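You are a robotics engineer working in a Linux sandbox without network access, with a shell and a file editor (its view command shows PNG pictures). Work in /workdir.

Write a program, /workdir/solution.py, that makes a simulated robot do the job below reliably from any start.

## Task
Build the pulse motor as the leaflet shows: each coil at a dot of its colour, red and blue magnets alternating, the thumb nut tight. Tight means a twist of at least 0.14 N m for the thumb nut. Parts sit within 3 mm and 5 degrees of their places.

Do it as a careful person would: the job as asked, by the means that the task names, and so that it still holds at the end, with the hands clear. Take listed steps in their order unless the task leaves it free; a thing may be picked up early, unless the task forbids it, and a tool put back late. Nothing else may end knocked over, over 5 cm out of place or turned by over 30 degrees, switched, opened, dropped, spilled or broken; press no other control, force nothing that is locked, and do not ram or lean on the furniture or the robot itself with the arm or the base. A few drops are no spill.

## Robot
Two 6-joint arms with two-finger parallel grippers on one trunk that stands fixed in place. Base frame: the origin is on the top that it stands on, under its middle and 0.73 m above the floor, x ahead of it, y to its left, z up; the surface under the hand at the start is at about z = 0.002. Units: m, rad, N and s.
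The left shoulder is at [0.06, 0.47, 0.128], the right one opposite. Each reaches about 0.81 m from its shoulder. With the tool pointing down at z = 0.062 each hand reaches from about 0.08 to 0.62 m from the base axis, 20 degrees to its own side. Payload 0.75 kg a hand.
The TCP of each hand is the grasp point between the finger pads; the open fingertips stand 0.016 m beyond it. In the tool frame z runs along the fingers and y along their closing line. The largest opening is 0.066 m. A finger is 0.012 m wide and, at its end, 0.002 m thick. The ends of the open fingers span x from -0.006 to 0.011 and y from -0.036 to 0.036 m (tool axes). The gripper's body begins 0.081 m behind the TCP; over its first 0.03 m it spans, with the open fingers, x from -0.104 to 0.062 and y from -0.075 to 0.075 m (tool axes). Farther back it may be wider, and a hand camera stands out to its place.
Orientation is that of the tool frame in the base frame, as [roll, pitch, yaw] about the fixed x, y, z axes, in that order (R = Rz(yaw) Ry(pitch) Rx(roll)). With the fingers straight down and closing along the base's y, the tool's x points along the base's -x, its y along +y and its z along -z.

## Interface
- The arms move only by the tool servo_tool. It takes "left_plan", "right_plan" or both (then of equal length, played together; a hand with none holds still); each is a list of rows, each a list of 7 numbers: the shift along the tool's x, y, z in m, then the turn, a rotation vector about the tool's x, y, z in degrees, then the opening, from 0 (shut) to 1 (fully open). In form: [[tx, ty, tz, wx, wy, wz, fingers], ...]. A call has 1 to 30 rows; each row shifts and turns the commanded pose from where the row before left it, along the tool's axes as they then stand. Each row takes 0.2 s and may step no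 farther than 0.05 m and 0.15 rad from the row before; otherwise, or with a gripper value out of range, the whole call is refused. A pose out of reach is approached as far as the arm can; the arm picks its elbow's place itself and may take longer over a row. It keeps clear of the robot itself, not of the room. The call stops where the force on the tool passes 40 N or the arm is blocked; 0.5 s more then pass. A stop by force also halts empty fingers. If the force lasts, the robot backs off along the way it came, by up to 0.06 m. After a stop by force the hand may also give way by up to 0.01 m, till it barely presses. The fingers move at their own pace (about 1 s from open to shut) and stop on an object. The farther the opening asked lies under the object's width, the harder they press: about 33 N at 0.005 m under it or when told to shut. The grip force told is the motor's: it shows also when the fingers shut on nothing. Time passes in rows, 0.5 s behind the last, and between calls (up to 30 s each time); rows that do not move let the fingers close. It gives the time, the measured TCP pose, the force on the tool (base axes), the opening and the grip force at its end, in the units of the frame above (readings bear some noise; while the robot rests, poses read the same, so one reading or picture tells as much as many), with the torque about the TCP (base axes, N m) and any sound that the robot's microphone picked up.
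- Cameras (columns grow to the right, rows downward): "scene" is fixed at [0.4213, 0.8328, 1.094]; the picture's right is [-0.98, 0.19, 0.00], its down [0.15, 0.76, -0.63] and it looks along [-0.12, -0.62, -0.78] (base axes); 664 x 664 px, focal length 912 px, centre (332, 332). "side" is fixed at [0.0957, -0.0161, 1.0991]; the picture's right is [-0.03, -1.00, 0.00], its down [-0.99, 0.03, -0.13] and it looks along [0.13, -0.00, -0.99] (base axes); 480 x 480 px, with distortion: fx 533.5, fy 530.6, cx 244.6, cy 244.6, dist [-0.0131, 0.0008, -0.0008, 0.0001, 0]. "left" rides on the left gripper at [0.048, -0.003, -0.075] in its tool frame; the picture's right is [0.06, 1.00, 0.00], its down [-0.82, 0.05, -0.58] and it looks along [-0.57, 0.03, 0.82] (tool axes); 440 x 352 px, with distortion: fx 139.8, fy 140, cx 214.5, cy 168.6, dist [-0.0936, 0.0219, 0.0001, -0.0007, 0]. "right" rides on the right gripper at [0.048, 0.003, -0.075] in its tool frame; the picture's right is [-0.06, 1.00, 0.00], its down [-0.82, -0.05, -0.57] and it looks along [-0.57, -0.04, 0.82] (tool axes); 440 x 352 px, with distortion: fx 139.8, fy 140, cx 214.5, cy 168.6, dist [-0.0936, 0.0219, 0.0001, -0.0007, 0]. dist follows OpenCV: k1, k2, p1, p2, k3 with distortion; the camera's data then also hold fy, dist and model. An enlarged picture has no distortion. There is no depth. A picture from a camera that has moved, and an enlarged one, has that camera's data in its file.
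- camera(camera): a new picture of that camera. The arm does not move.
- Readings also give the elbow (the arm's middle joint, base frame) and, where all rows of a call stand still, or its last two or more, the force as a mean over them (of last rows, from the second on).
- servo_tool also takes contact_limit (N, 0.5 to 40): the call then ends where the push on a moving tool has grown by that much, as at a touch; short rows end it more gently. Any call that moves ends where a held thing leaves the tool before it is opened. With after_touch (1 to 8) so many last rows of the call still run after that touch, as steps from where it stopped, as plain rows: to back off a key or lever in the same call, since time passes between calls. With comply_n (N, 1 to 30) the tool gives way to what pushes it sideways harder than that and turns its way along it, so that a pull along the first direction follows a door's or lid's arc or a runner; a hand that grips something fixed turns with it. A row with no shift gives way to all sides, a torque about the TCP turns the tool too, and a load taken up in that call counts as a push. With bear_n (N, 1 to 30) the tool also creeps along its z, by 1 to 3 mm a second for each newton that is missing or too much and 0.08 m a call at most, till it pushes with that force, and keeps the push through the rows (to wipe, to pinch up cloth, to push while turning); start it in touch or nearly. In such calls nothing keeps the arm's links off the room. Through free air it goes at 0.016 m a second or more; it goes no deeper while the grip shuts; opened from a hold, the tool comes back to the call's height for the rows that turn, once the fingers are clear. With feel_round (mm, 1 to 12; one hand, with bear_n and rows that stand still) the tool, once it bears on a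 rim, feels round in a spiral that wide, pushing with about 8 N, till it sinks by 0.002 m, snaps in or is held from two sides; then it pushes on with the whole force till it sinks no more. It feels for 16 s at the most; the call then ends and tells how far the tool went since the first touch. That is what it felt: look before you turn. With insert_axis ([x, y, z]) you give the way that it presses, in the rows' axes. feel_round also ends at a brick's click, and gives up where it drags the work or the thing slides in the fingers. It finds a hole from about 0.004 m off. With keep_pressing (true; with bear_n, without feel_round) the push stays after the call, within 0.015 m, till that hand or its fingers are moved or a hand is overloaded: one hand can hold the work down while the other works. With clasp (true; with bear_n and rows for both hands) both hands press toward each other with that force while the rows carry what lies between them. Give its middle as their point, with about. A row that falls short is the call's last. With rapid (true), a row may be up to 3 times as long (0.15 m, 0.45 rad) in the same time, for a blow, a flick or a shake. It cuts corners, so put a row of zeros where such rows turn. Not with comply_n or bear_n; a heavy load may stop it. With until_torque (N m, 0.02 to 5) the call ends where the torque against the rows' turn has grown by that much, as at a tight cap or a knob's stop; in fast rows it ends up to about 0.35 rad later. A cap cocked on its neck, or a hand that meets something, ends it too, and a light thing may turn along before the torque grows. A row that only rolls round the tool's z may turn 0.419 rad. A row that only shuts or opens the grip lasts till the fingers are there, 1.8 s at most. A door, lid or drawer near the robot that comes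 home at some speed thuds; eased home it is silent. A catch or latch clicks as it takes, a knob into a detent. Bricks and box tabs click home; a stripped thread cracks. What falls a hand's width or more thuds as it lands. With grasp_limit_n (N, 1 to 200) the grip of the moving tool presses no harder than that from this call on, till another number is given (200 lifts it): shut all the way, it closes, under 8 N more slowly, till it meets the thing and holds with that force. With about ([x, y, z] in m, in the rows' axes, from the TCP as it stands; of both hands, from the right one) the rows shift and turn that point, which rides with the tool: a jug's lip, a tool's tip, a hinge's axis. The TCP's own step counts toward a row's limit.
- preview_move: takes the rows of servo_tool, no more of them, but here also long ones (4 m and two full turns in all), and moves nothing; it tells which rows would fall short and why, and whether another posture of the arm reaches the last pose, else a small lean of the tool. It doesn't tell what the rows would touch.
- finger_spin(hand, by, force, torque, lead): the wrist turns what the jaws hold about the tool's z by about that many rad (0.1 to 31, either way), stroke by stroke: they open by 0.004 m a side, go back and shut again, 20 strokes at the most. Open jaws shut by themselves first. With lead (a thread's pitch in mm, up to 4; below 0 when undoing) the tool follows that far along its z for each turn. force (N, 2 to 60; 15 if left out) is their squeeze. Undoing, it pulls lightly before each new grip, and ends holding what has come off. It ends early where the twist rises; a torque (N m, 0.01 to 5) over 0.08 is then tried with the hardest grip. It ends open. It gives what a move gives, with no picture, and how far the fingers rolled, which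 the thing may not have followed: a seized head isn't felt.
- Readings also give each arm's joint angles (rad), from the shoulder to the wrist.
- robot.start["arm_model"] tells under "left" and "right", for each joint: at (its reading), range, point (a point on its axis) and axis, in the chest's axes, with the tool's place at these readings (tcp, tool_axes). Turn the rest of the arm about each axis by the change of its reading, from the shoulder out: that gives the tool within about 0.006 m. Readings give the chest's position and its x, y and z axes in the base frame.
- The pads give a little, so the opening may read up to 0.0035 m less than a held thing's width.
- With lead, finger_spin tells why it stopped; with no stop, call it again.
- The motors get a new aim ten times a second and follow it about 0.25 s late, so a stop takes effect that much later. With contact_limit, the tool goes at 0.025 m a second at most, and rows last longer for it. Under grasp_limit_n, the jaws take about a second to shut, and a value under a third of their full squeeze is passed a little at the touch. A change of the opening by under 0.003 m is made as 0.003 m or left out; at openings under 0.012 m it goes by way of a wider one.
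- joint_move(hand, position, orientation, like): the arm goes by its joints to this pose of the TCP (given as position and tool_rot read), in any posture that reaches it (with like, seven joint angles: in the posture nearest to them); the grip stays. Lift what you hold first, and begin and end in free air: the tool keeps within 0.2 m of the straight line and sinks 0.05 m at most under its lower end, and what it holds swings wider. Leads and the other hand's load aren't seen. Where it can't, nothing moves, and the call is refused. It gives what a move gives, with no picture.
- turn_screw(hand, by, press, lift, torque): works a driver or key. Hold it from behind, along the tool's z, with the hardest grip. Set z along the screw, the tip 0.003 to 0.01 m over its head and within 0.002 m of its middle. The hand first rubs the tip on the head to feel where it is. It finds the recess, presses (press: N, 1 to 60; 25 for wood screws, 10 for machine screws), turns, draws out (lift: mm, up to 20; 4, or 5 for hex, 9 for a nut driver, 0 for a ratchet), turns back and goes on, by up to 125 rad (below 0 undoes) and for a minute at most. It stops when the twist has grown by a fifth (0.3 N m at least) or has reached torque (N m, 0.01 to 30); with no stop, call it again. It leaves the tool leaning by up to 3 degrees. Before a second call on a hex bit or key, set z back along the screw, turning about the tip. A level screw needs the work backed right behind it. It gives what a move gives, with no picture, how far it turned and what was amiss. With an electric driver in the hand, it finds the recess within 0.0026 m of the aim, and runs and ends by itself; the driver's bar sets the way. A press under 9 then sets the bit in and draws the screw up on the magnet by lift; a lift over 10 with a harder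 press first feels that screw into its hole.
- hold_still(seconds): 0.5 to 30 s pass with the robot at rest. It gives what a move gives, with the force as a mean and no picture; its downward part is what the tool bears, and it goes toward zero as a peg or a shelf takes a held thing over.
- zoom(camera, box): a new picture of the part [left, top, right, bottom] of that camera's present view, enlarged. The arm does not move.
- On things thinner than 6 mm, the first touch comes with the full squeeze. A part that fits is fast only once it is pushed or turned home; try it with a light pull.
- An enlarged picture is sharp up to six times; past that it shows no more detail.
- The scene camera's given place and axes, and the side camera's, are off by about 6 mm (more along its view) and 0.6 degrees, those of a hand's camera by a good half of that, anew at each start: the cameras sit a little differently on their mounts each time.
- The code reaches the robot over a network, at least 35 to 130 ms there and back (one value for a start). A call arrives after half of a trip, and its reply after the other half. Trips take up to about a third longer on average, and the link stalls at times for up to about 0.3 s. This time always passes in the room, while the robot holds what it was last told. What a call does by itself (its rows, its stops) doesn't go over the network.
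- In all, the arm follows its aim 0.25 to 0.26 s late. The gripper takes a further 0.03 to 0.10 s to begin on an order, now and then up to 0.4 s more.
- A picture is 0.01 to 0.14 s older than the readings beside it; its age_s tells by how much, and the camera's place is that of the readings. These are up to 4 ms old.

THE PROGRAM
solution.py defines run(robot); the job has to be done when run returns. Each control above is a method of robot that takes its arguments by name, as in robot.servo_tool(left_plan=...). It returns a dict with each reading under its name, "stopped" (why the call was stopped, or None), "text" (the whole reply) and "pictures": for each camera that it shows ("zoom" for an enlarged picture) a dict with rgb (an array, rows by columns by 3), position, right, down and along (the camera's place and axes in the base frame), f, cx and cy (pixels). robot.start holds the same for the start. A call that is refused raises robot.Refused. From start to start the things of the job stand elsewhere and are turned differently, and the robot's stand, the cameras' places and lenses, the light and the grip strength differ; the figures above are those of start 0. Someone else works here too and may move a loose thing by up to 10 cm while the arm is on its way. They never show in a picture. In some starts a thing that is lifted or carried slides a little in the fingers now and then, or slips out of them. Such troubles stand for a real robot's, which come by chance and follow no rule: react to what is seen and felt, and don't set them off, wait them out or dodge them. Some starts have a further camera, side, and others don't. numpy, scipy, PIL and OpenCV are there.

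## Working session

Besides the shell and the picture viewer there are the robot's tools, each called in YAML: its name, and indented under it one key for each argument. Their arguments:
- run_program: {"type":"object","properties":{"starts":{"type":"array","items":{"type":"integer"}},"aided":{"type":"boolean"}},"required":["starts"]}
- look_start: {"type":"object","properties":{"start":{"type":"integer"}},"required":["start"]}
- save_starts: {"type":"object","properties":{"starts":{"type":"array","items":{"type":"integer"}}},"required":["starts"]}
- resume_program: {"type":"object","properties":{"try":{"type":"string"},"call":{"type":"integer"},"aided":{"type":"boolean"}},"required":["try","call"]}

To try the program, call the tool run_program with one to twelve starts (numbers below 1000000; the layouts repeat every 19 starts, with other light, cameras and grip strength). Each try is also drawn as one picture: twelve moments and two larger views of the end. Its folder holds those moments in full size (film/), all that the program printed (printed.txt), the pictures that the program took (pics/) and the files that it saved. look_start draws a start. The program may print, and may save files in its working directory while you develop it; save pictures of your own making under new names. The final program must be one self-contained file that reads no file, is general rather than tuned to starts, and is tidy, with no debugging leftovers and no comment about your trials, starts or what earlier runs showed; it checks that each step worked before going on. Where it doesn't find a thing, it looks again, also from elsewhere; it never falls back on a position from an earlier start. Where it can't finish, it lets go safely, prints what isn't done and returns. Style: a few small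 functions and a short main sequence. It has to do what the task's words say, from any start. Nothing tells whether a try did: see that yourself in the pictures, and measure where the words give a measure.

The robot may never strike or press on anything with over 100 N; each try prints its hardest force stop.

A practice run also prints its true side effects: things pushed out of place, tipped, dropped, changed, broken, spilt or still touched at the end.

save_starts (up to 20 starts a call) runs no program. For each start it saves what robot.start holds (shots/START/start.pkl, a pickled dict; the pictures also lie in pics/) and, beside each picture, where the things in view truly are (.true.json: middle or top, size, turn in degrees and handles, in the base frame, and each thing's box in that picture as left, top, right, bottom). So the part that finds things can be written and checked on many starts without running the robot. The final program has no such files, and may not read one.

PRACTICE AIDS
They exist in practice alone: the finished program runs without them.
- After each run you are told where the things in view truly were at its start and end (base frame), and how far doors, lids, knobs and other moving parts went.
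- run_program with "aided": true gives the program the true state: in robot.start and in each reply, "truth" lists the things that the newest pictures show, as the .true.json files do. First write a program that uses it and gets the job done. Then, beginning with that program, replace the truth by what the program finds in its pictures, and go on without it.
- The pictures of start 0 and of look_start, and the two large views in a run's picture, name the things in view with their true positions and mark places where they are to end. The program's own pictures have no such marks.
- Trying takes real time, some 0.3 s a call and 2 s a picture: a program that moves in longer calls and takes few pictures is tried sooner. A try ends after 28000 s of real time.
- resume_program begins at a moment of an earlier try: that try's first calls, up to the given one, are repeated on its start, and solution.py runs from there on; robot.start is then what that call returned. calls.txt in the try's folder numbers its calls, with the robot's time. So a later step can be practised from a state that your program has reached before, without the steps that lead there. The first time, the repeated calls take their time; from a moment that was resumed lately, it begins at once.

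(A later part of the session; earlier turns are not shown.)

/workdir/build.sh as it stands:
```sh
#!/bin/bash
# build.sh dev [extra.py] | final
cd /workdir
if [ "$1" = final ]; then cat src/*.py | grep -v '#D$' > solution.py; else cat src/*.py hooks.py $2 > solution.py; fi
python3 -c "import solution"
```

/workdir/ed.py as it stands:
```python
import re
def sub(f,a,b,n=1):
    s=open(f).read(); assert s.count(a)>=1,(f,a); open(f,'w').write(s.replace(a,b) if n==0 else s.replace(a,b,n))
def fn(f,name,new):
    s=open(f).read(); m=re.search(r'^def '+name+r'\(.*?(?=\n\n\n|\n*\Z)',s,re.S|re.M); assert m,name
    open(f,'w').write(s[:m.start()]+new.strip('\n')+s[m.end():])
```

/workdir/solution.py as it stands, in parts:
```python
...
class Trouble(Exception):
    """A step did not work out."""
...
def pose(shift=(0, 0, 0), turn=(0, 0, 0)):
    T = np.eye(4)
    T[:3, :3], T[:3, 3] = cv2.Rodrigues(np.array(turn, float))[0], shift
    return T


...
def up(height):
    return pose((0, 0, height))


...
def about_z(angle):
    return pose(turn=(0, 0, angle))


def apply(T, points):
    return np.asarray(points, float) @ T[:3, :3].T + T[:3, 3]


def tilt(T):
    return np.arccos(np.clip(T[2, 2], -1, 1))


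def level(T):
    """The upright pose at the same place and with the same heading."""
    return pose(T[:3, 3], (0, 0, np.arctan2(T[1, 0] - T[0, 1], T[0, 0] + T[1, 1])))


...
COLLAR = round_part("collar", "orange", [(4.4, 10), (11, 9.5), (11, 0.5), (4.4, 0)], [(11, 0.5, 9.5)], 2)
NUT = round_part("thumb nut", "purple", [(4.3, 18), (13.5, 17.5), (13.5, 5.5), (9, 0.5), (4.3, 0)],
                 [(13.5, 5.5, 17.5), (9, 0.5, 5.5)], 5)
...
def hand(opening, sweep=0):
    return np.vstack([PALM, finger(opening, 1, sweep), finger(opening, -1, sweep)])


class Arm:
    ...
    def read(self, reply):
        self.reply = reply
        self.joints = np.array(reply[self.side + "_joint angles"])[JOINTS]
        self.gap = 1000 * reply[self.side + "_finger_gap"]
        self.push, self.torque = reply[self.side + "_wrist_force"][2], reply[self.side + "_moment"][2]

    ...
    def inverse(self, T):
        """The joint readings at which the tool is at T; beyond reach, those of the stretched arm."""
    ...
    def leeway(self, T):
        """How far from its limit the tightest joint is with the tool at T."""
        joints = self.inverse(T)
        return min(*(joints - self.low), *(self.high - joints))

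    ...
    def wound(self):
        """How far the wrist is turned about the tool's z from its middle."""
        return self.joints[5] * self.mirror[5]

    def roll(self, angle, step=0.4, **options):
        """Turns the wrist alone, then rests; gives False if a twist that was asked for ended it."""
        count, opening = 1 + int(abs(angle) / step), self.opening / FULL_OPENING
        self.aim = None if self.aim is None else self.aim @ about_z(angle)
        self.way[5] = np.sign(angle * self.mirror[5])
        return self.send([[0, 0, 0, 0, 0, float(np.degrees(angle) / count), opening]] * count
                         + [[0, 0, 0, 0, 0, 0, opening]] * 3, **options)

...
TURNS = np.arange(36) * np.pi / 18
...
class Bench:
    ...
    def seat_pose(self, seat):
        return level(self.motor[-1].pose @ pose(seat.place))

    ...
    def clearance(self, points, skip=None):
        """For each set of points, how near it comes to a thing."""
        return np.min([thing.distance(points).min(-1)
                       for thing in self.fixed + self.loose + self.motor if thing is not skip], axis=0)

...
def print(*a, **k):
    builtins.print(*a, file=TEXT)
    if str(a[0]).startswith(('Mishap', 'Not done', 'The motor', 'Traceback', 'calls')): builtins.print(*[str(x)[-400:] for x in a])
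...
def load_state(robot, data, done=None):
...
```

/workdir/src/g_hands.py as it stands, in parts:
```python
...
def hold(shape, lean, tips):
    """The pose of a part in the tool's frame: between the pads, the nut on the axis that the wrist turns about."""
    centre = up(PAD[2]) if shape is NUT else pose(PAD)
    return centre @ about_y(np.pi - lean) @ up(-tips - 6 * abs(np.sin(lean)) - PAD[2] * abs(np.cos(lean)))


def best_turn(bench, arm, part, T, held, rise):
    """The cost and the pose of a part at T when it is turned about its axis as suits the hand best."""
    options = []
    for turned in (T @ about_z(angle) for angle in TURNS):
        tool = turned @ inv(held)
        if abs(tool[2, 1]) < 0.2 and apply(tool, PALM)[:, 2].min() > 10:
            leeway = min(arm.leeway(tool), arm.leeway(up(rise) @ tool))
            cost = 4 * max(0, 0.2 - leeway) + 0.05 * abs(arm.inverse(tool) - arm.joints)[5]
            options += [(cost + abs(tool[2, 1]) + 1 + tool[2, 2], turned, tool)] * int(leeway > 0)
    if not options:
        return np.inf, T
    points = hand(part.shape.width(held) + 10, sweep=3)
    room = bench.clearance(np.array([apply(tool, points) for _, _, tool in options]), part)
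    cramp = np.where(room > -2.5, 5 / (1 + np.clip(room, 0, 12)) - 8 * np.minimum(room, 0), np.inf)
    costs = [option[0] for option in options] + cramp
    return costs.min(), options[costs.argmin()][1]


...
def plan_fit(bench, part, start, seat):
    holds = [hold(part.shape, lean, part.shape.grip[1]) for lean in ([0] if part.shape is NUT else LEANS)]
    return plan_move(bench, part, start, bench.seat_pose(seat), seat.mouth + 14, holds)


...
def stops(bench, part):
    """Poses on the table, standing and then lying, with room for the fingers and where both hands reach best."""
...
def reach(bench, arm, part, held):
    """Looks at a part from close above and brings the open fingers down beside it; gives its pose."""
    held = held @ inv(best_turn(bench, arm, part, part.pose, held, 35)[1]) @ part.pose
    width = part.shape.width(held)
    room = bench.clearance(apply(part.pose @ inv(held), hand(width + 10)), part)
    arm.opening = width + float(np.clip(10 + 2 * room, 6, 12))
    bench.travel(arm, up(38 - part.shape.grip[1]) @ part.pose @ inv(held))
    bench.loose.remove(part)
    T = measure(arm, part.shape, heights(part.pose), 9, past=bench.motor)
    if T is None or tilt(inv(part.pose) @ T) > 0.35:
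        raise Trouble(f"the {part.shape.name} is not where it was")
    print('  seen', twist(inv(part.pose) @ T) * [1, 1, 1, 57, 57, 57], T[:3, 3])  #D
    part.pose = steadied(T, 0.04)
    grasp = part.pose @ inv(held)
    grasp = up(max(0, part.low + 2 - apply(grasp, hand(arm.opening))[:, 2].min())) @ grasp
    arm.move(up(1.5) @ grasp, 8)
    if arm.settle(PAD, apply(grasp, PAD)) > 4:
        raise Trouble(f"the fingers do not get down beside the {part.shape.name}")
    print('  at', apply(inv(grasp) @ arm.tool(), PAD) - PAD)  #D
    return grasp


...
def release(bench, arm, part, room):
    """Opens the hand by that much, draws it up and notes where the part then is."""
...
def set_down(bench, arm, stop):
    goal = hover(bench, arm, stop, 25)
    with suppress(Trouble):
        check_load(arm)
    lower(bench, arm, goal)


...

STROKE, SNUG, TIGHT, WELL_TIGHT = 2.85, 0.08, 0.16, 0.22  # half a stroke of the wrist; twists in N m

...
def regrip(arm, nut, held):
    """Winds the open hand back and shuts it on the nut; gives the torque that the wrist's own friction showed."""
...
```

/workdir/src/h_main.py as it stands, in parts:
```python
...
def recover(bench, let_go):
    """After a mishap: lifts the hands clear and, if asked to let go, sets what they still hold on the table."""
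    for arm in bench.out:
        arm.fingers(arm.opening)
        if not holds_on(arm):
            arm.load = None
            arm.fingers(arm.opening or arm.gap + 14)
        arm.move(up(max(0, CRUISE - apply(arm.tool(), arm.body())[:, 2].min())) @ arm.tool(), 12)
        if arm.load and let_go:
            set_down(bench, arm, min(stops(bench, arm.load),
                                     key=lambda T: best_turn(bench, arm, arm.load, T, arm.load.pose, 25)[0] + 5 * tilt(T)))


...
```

resume_program:
  try: "022_start35"
  call: 553
  aided: true

```text
start 35: the program ran to its end; ended at 1251 s after 477 calls; force stops 0; side effects: none; picture: runs/026_start35/film.png
truly, at the start (base frame, m): stator base middle [0.369, -0.024, 0.047], turned -93.0 degrees; yellow stator coil middle [0.233, 0.134, 0.013], turned -4.0 degrees; green stator coil middle [0.271, 0.229, 0.013], turned 156.0 degrees; white stator coil middle [0.465, 0.138, 0.013], turned -76.0 degrees; yellow stator coil middle [0.364, 0.281, 0.013], turned -141.0 degrees; green stator coil middle [0.156, 0.163, 0.011], turned 158.0 degrees; white stator coil middle [0.334, 0.181, 0.013], turned 154.0 degrees; brass spacer middle [0.141, 0.04, 0.013], turned -169.0 degrees; magnet rotor middle [0.406, -0.242, 0.016], turned -2.0 degrees; red magnet plug middle [0.246, -0.074, 0.014], turned 66.0 degrees; blue magnet plug middle [0.177, -0.037, 0.012], turned 133.0 degrees; red magnet plug middle [0.303, -0.163, 0.014], turned 179.0 degrees; blue magnet plug middle [0.255, -0.196, 0.014], turned 54.0 degrees; thrust collar middle [0.578, 0.251, 0.005], turned 152.0 degrees; thumb nut middle [0.455, 0.201, 0.011], turned 151.0 degrees; terminal nut middle [0.335, 0.38,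 0.011], turned -90.0 degrees
truly, at the end (base frame, m): stator base middle [0.364, -0.03, 0.047], turned -86.0 degrees; yellow stator coil middle [0.375, -0.078, 0.029], turned 19.0 degrees; green stator coil middle [0.329, -0.008, 0.029], turned -148.0 degrees; white stator coil middle [0.331, -0.056, 0.029], turned -53.0 degrees; yellow stator coil middle [0.368, 0.019, 0.029], turned 62.0 degrees; green stator coil middle [0.415, -0.051, 0.029], turned -158.0 degrees; white stator coil middle [0.412, -0.003, 0.029], turned -73.0 degrees; brass spacer middle [0.372, -0.029, 0.031], turned 176.0 degrees; magnet rotor middle [0.372, -0.029, 0.058], turned -117.0 degrees; red magnet plug middle [0.329, -0.007, 0.059], turned -1.0 degrees; blue magnet plug middle [0.393, 0.014, 0.059], turned 83.0 degrees; red magnet plug middle [0.414, -0.051, 0.059], turned 151.0 degrees; blue magnet plug middle [0.349, -0.071, 0.059], turned -122.0 degrees; thrust collar middle [0.372, -0.029, 0.077], turned 101.0 degrees; thumb nut middle [0.372, -0.029, 0.092], turned -78.0 degrees; bleed resistor middle [0.363, 0.448, 0.013], turned -95.0 degrees
07 -17:-0.14 gap 23.5 off [ 2.7 -0.5  8.1] base -92
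tips -7 -18:0.05 gap 23.7 off [ 2.1 -0.1  9. ] base -92 -13:0.12 -9:0.07 -4:0.08 0:0.12 4:0.17 9:0.23 13:0.27 17:0.27 21:0.30 24:0.30 gap 23.5 off [ 1.1 -0.9  7.7] base -92
undo 24:-0.01 19:-0.29 13:-0.21 11:-0.20 5:-0.18 -1:-0.11 -6:-0.11 gap 23.3 off [ 1.6 -1.1  7.7] base -89
tips -5 -7:0.04 gap 24.8 off [-0.6  0.1 10.9] base -89 -2:0.14 3:0.08 7:0.19 11:0.26 15:0.27 19:0.32 23:0.41 23:0.42 23:0.39 23:0.33 gap 24.1 off [-2.1 -0.3 10.1] base -89
undo 23:0.05 19:-0.31 13:-0.24 7:-0.18 2:-0.15 -4:-0.12 -10:-0.06 gap 23.7 off [0.7 0.  9.5] base -89
tips -3 -10:-0.03 gap 26.0 off [-0.5 -0.1 13.6] base -89 -5:0.08 -1:0.10 3:0.17 6:0.09 7:0.22 8:0.21 11:0.25 11:0.22 13:0.24 14:0.19 gap 25.4 off [-5.  -0.5 14.1] base -89
undo 14:-0.03 9:-0.21 2:-0.13 -3:-0.09 -9:-0.07 -15:-0.08 -20:-0.12 gap 24.4 off [-1.1  0.8 10.2] base -89
tips 0 -20:0.06 gap 26.0 off [-0.1 -0.2 16.3] base -89 -15:0.09 -11:0.11 -6:0.15 -1:0.14 3:0.18 7:0.23 11:0.24 13:0.22 13:0.23 13:0.25 gap 26.0 off [-2.4 -0.5 16.7] base -89
undo 13:0.03 8:-0.23 2:-0.15 -3:-0.09 -9:-0.10 -14:-0.09 -20:-0.11 gap 24.6 off [-1.2 -0.2 10.6] base -89
tips 3 -20:0.03 gap 26.0 off [-1.1  0.3 22.6] base -89 -16:0.09 -11:0.09 -6:0.10 -2:0.15 3:0.18 7:0.22 9:0.18 9:0.22 9:0.20 9:0.16 gap 25.4 off [-5.2 -0.5 21.4] base -89
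undo 9:0.03 4:-0.18 -2:-0.13 -7:-0.12 -13:-0.09 -19:-0.09 -24:-0.10 gap 24.4 off [ 0.3 -0.   9.4] base -89
tips -6 -24:0.04 gap 23.9 off [-0.7 -1.1  9.1] base -89 -19:0.09 -15:0.11 -10:0.09 -6:0.06 -1:0.14 3:0.14 8:0.23 12:0.22 16:0.29 20:0.31 gap 23.9 off [-1.4 -0.9  9.1] base -89
undo 20:-0.06 15:-0.26 10:-0.15 6:-0.14 0:-0.17 -6:-0.13 -12:-0.12 gap 23.7 off [ 2.3 -0.4  7.6] base -87
tips -8 -12:0.11 gap 23.7 off [0.2 0.  7.6] base -87 -8:0.15 -3:0.14 2:0.16 6:0.21 10:0.26 14:0.23 14:0.20 17:0.27 21:0.27 23:0.31 gap 23.1 off [-0.9 -0.8  6.4] base -88
undo 23:-0.06 18:-0.31 12:-0.28 7:-0.21 2:-0.17 -3:-0.09 -9:-0.12 gap 24.4 off [ 0.3  0.5 10.5] base -87
tips -4 -10:0.07 gap 24.4 off [ 1.9 -0.4 10.3] base -87 -6:0.09 -1:0.11 2:0.16 6:0.17 11:0.22 15:0.28 19:0.28 23:0.39 23:0.37 23:0.40 gap 24.1 off [ 0.1 -0.6  9.6] base -88
undo 23:-0.07 18:-0.27 13:-0.30 9:-0.22 3:-0.16 -2:-0.11 -8:-0.08 gap 23.7 off [ 0.3 -0.2  7.8] base -86
tips -7 -8:0.05 gap 28.8 off [ 0.7 -0.2  5.2] base -86 -8:0.11 -8:0.07 -8:0.08 -8:0.05 -8:0.10 -8:0.11 -8:0.11 -8:0.11 -8:0.07 -8:0.09 gap 29.0 off [0.1 0.1 4. ] base -86
calls 477 pics 18 sim t 1251.0 real 675 in calls 669
```

```bash
cd /workdir && python3 - <<'EOF'
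from ed import *
sub('src/g_hands.py', 'STROKE, SNUG, TIGHT, WELL_TIGHT = 2.85, 0.08, 0.16, 0.22  # half a stroke of the wrist; twists in N m',
 'STROKE = 2.85                              # half a stroke of the wrist\nSNUG, TIGHT, WELL_TIGHT = 0.08, 0.2, 0.23  # twists in N m, with a margin for the friction in the wrist')
fn('src/g_hands.py', 'tighten', '''def wrench(arm, friction):
    """Twists the held nut on in small steps till it is well tight or the fingers slip; gives the twist reached."""
    readings, reached = [friction], 0
    while reached < WELL_TIGHT and len(readings) < 10:
        arm.roll(0.05)
        readings.append(arm.torque)
        reached = max(reached, np.mean(readings[-2:]) - friction)
    print('  twist', np.array(readings[1:]) - friction, 'gap %.1f' % arm.gap)  #D
    print(f"The thumb nut has taken a twist of {reached:.2f} N m.")
    return reached


def tighten(bench, nut, seat):
    """Runs the nut down in strokes, then twists it tight from behind the pads, where the fingers slip least."""
    plan, frictions, snug, tips = plan_fit(bench, nut, level(nut.pose), seat), [], False, -6.5
    if not plan.arm:
        raise Trouble("no hand can get at the thumb nut")
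    arm = plan.arm
    reach(bench, arm, nut, plan.held)
    for _ in range(14):
        frictions.append(regrip(arm, nut, hold(NUT, 0, tips) if snug else plan.held))
        height, on_hub = (nut.pose - bench.seat_pose(seat))[2, 3], arm.gap > NUT.grip[0]
        print('  nut', apply(inv(bench.seat_pose(seat)), nut.pose[:3, 3]), 'tilt %.1f' % np.degrees(tilt(nut.pose)), 'friction', frictions[-1], 'gap %.1f' % arm.gap, arm.reply[arm.side + '_grasp_force'], 'in tool', apply(inv(arm.tool()), nut.pose[:3, 3]), 'call', arm.robot.n)  #D
        if snug:
            if not on_hub and height < 4 and wrench(arm, np.mean(frictions)) > TIGHT:
                return release(bench, arm, nut, 14)
            tips += 2 if on_hub else -1
        if not on_hub:
            snug = not arm.roll(STROKE - arm.wound(), 0.4 if height > 4.5 else 0.1, until_torque=SNUG)
    raise Trouble("the thumb nut does not get tight")
''')
EOF
tail -62 src/g_hands.py | cut -c1-150; ./build.sh dev; cat > /tmp/t.py <<'EOF'
from solution import *
import builtins
b = load_state(None, open('runs/022_start30/t402.pkl','rb').read())
arm = [a for a in b.arms if a.load][0]; seat = b.to_do[0]; T = b.seat_pose(seat)
for held in (arm.load.pose, hold(COLLAR, -0.4, 2)):
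  for a in TURNS:
    tool = T @ about_z(a) @ inv(held)
    lw = min(arm.leeway(tool), arm.leeway(up(33) @ tool))
    if lw > -0.1: builtins.print('%.2f lw %.3f room %.1f' % (a, lw, b.clearance(apply(tool, hand(32, 3))[None], arm.load)[0]))
  builtins.print()
EOF
PYTHONPATH=. python3 /tmp/t.py
```

```text
def start_nut(bench, arm, seat):
    """Sets the held nut on the shaft, gives it a first turn and lets go of it."""
    goal = present(bench, arm, seat)
    arm.settle(arm.load.pose[:3, 3], apply(goal, (0, 0, seat.mouth + 3)))
    if not sink(arm, goal, seat.mouth - 0.5) and height_over(arm, goal) > seat.mouth + 3:
        raise Trouble("the thumb nut does not get down to the thread")
    nut, arm.load = arm.carried(), None
    arm.roll(2 * STROKE, 0.2, until_torque=SNUG)
    arm.move(arm.tool())
    release(bench, arm, nut, 14)


def regrip(arm, nut, held):
    """Winds the open hand back and shuts it on the nut; gives the torque that the wrist's own friction showed."""
    arm.fingers(NUT.grip[0] + 14)
    arm.roll(-STROKE - 0.05 - arm.wound())
    nut.pose = measure(arm, NUT, heights(level(nut.pose)), 6)
    if nut.pose is None:
        raise Trouble("the thumb nut is not where it was")
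    grasp = level(arm.tool() @ held)
    grasp[:3, 3] = nut.pose[:3, 3]
    arm.move(grasp @ inv(held))
    arm.settle(held[:3, 3], nut.pose[:3, 3], 0.7)
    print('  grip off', apply(inv(arm.tool()), nut.pose[:3, 3]) - held[:3, 3], [(t['centre'][:2], t.get('turn_deg', t.get('yaw'))) for t in arm.robot.
    arm.roll(0.05)
    friction = arm.torque
    arm.fingers(0)
    arm.nudge(PAD, apply(up(-4) @ arm.tool(), PAD))  # else the thread would lift the base
    return friction


def wrench(arm, friction):
    """Twists the held nut on in small steps till it is well tight or the fingers slip; gives the twist reached."""
    readings, reached = [friction], 0
    while reached < WELL_TIGHT and len(readings) < 10:
        arm.roll(0.05)
        readings.append(arm.torque)
        reached = max(reached, np.mean(readings[-2:]) - friction)
    print('  twist', np.array(readings[1:]) - friction, 'gap %.1f' % arm.gap)  #D
    print(f"The thumb nut has taken a twist of {reached:.2f} N m.")
    return reached


def tighten(bench, nut, seat):
    """Runs the nut down in strokes, then twists it tight from behind the pads, where the fingers slip least."""
    plan, frictions, snug, tips = plan_fit(bench, nut, level(nut.pose), seat), [], False, -6.5
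    if not plan.arm:
        raise Trouble("no hand can get at the thumb nut")
    arm = plan.arm
    reach(bench, arm, nut, plan.held)
    for _ in range(14):
        frictions.append(regrip(arm, nut, hold(NUT, 0, tips) if snug else plan.held))
        height, on_hub = (nut.pose - bench.seat_pose(seat))[2, 3], arm.gap > NUT.grip[0]
        print('  nut', apply(inv(bench.seat_pose(seat)), nut.pose[:3, 3]), 'tilt %.1f' % np.degrees(tilt(nut.pose)), 'friction', frictions[-1], 'gap %
        if snug:
            if not on_hub and height < 4 and wrench(arm, np.mean(frictions)) > TIGHT:
                return release(bench, arm, nut, 14)
            tips += 2 if on_hub else -1
        if not on_hub:
            snug = not arm.roll(STROKE - arm.wound(), 0.4 if height > 4.5 else 0.1, until_torque=SNUG)
    raise Trouble("the thumb nut does not get tight")Traceback (most recent call last):
  File "/tmp/t.py", line 1, in <module>
    from solution import *
  File "/workdir/solution.py", line 6, in <module>
    import cv2
ModuleNotFoundError: No module named 'cv2'
```

```bash
cd /workdir && sed -i 's/while reached < WELL_TIGHT and len(readings) < 10:/while reached < WELL_TIGHT and len(readings) < 11:/; /len(readings) < 11:/{n;s/0.05/0.06/}' src/g_hands.py && grep -n -A2 "len(readings) < 11" src/g_hands.py && cp /tmp/t.py t_h.py && python3 t_h.py
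```

```text
277:    while reached < WELL_TIGHT and len(readings) < 11:
278-        arm.roll(0.06)
279-        readings.append(arm.torque)
0.00 lw -0.037 room 1.2
0.17 lw -0.037 room 1.2
0.35 lw -0.037 room 1.2
0.52 lw -0.037 room 1.2
0.70 lw -0.029 room 1.2
1.05 lw -0.041 room 1.2
1.22 lw -0.008 room 1.3
1.40 lw -0.037 room 1.3
1.57 lw -0.037 room 1.3
1.75 lw -0.037 room 1.3
1.92 lw -0.037 room 1.3
2.09 lw -0.037 room 1.3
2.27 lw -0.037 room 1.4
2.44 lw -0.037 room 1.4
2.62 lw -0.037 room 1.4
2.79 lw -0.037 room 1.4
2.97 lw -0.037 room 1.4
3.14 lw -0.037 room 1.4
3.32 lw -0.037 room 1.3
3.49 lw -0.037 room 1.3
3.67 lw -0.037 room 1.3
3.84 lw -0.037 room 1.3
4.01 lw -0.037 room 1.3
4.19 lw -0.037 room 1.3
4.36 lw -0.037 room 1.3
4.54 lw -0.037 room 1.4
4.71 lw -0.037 room 1.4
4.89 lw -0.037 room 1.4
5.06 lw -0.037 room 1.3
5.24 lw -0.037 room 1.3
5.41 lw -0.037 room 1.3
5.59 lw -0.037 room 1.3
5.76 lw -0.037 room 1.3
5.93 lw -0.037 room 1.3
6.11 lw -0.037 room 1.2

0.00 lw -0.037 room 2.4
0.35 lw -0.054 room 2.4
0.52 lw -0.037 room 2.4
0.70 lw -0.037 room 2.4
0.87 lw -0.037 room 2.4
1.05 lw -0.037 room 2.4
1.22 lw -0.037 room 2.5
1.40 lw -0.037 room 2.5
1.57 lw -0.037 room 2.5
1.75 lw -0.037 room 2.5
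1.92 lw -0.037 room 2.4
2.09 lw -0.037 room 2.4
2.27 lw -0.037 room 2.4
2.44 lw -0.037 room 2.4
2.62 lw -0.037 room 2.4
2.79 lw -0.037 room 2.4
2.97 lw -0.037 room 2.4
3.14 lw -0.037 room 2.4
3.32 lw -0.026 room 2.4
3.49 lw -0.021 room 2.4
3.67 lw -0.037 room 2.4
3.84 lw -0.037 room 2.4
4.01 lw -0.037 room 2.5
4.19 lw -0.037 room 2.5
4.36 lw -0.037 room 2.5
4.54 lw -0.037 room 2.5
4.71 lw -0.037 room 2.5
4.89 lw -0.037 room 2.5
5.06 lw -0.037 room 2.5
5.24 lw -0.037 room 2.4
5.41 lw -0.037 room 2.4
5.59 lw -0.037 room 2.4
5.76 lw -0.037 room 2.4
5.93 lw -0.037 room 2.4
6.11 lw -0.037 room 2.4
```

```bash
cd /workdir && python3 - <<'EOF'
from ed import *
sub('src/g_hands.py', "cost = 4 * max(0, 0.2 - leeway) + 0.05 * abs(arm.inverse(tool) - arm.joints)[5]", "cost = 4 * max(0, 0.2 - leeway) + 8 * (leeway < 0) + 0.05 * abs(arm.inverse(tool) - arm.joints)[5]")
sub('src/g_hands.py', "* int(leeway > 0)", "* int(leeway > -0.1)")
sub('src/g_hands.py', "brings the open fingers down beside it; gives its pose.", "brings the open fingers down beside it; gives the tool's pose there.")
sub('src/h_main.py', """            set_down(bench, arm, min(stops(bench, arm.load),
                                     key=lambda T: best_turn(bench, arm, arm.load, T, arm.load.pose, 25)[0] + 5 * tilt(T)))
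""", """            places = stops(bench, arm.load)
            costs = [best_turn(bench, arm, arm.load, T, arm.load.pose, 25)[0] + 5 * tilt(T) for T in places]
            set_down(bench, arm, places[np.argmin(costs)])
""")
EOF
./build.sh final; awk 'length > 120 {print FILENAME": "FNR": "length}' solution.py; python3 -m pyflakes solution.py 2>&1 | head; wc solution.py; ./build.sh dev; cat x_drop.py
```

```text
solution.py: 1018: 121
python3.13: No module named pyflakes
 1289  8179 62201 solution.py

# ---- drop injection (practice only)
_send = Arm.send; DROPPED = set(); RNG = [None]; BENCH = [None]
CHANCE = {'spacer': .5, 'coil': .15, 'rotor': .4, 'magnet': .3, 'collar': 1.2, 'nut': 1.5}
_binit = Bench.__init__
def _b(self, robot):
    _binit(self, robot); BENCH[0] = self
    RNG[0] = np.random.default_rng(int(abs(robot.start['left_position'][0]) * 1e4) + int(time.time()))
Bench.__init__ = _b
def truth_of(robot, shape):
    return [(np.round(1000 * np.array(t['centre'])).tolist(), t['tilt']) for t in getattr(robot._r, '_none', None) or robot.__dict__.get('truth', []) if all(w in t['name'] for w in shape.name.split())]
def send(self, rows, **options):
    n = len(BENCH[0].done)
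    if self.load and self.opening == 0 and len(rows) > 3 and n not in DROPPED and RNG[0].random() < CHANCE[self.load.shape.name.split()[-1]] * min(len(rows), 14) / 40:
        DROPPED.add(n); k = int(RNG[0].integers(1, len(rows)))
        rows = [r[:6] + [(self.gap + 6) / 66 if i >= k else 0] for i, r in enumerate(rows[:k + 2])]
        _send(self, rows); self.aim = None
        self.robot.hold_still(seconds=2); r = self.robot.camera(camera='scene'); a = truth_of(self.robot, self.load.shape)
        self.robot.camera(camera=self.side)
        print('INJECT', self.load.shape.name, 'at', self.tool()[:3, 3].round(), 'base', BENCH[0].motor[0].pose[:2, 3].round(), a, truth_of(self.robot, self.load.shape))
        raise Trouble('injected drop of the ' + self.load.shape.name)
    return _send(self, rows, **options)
Arm.send = send
```

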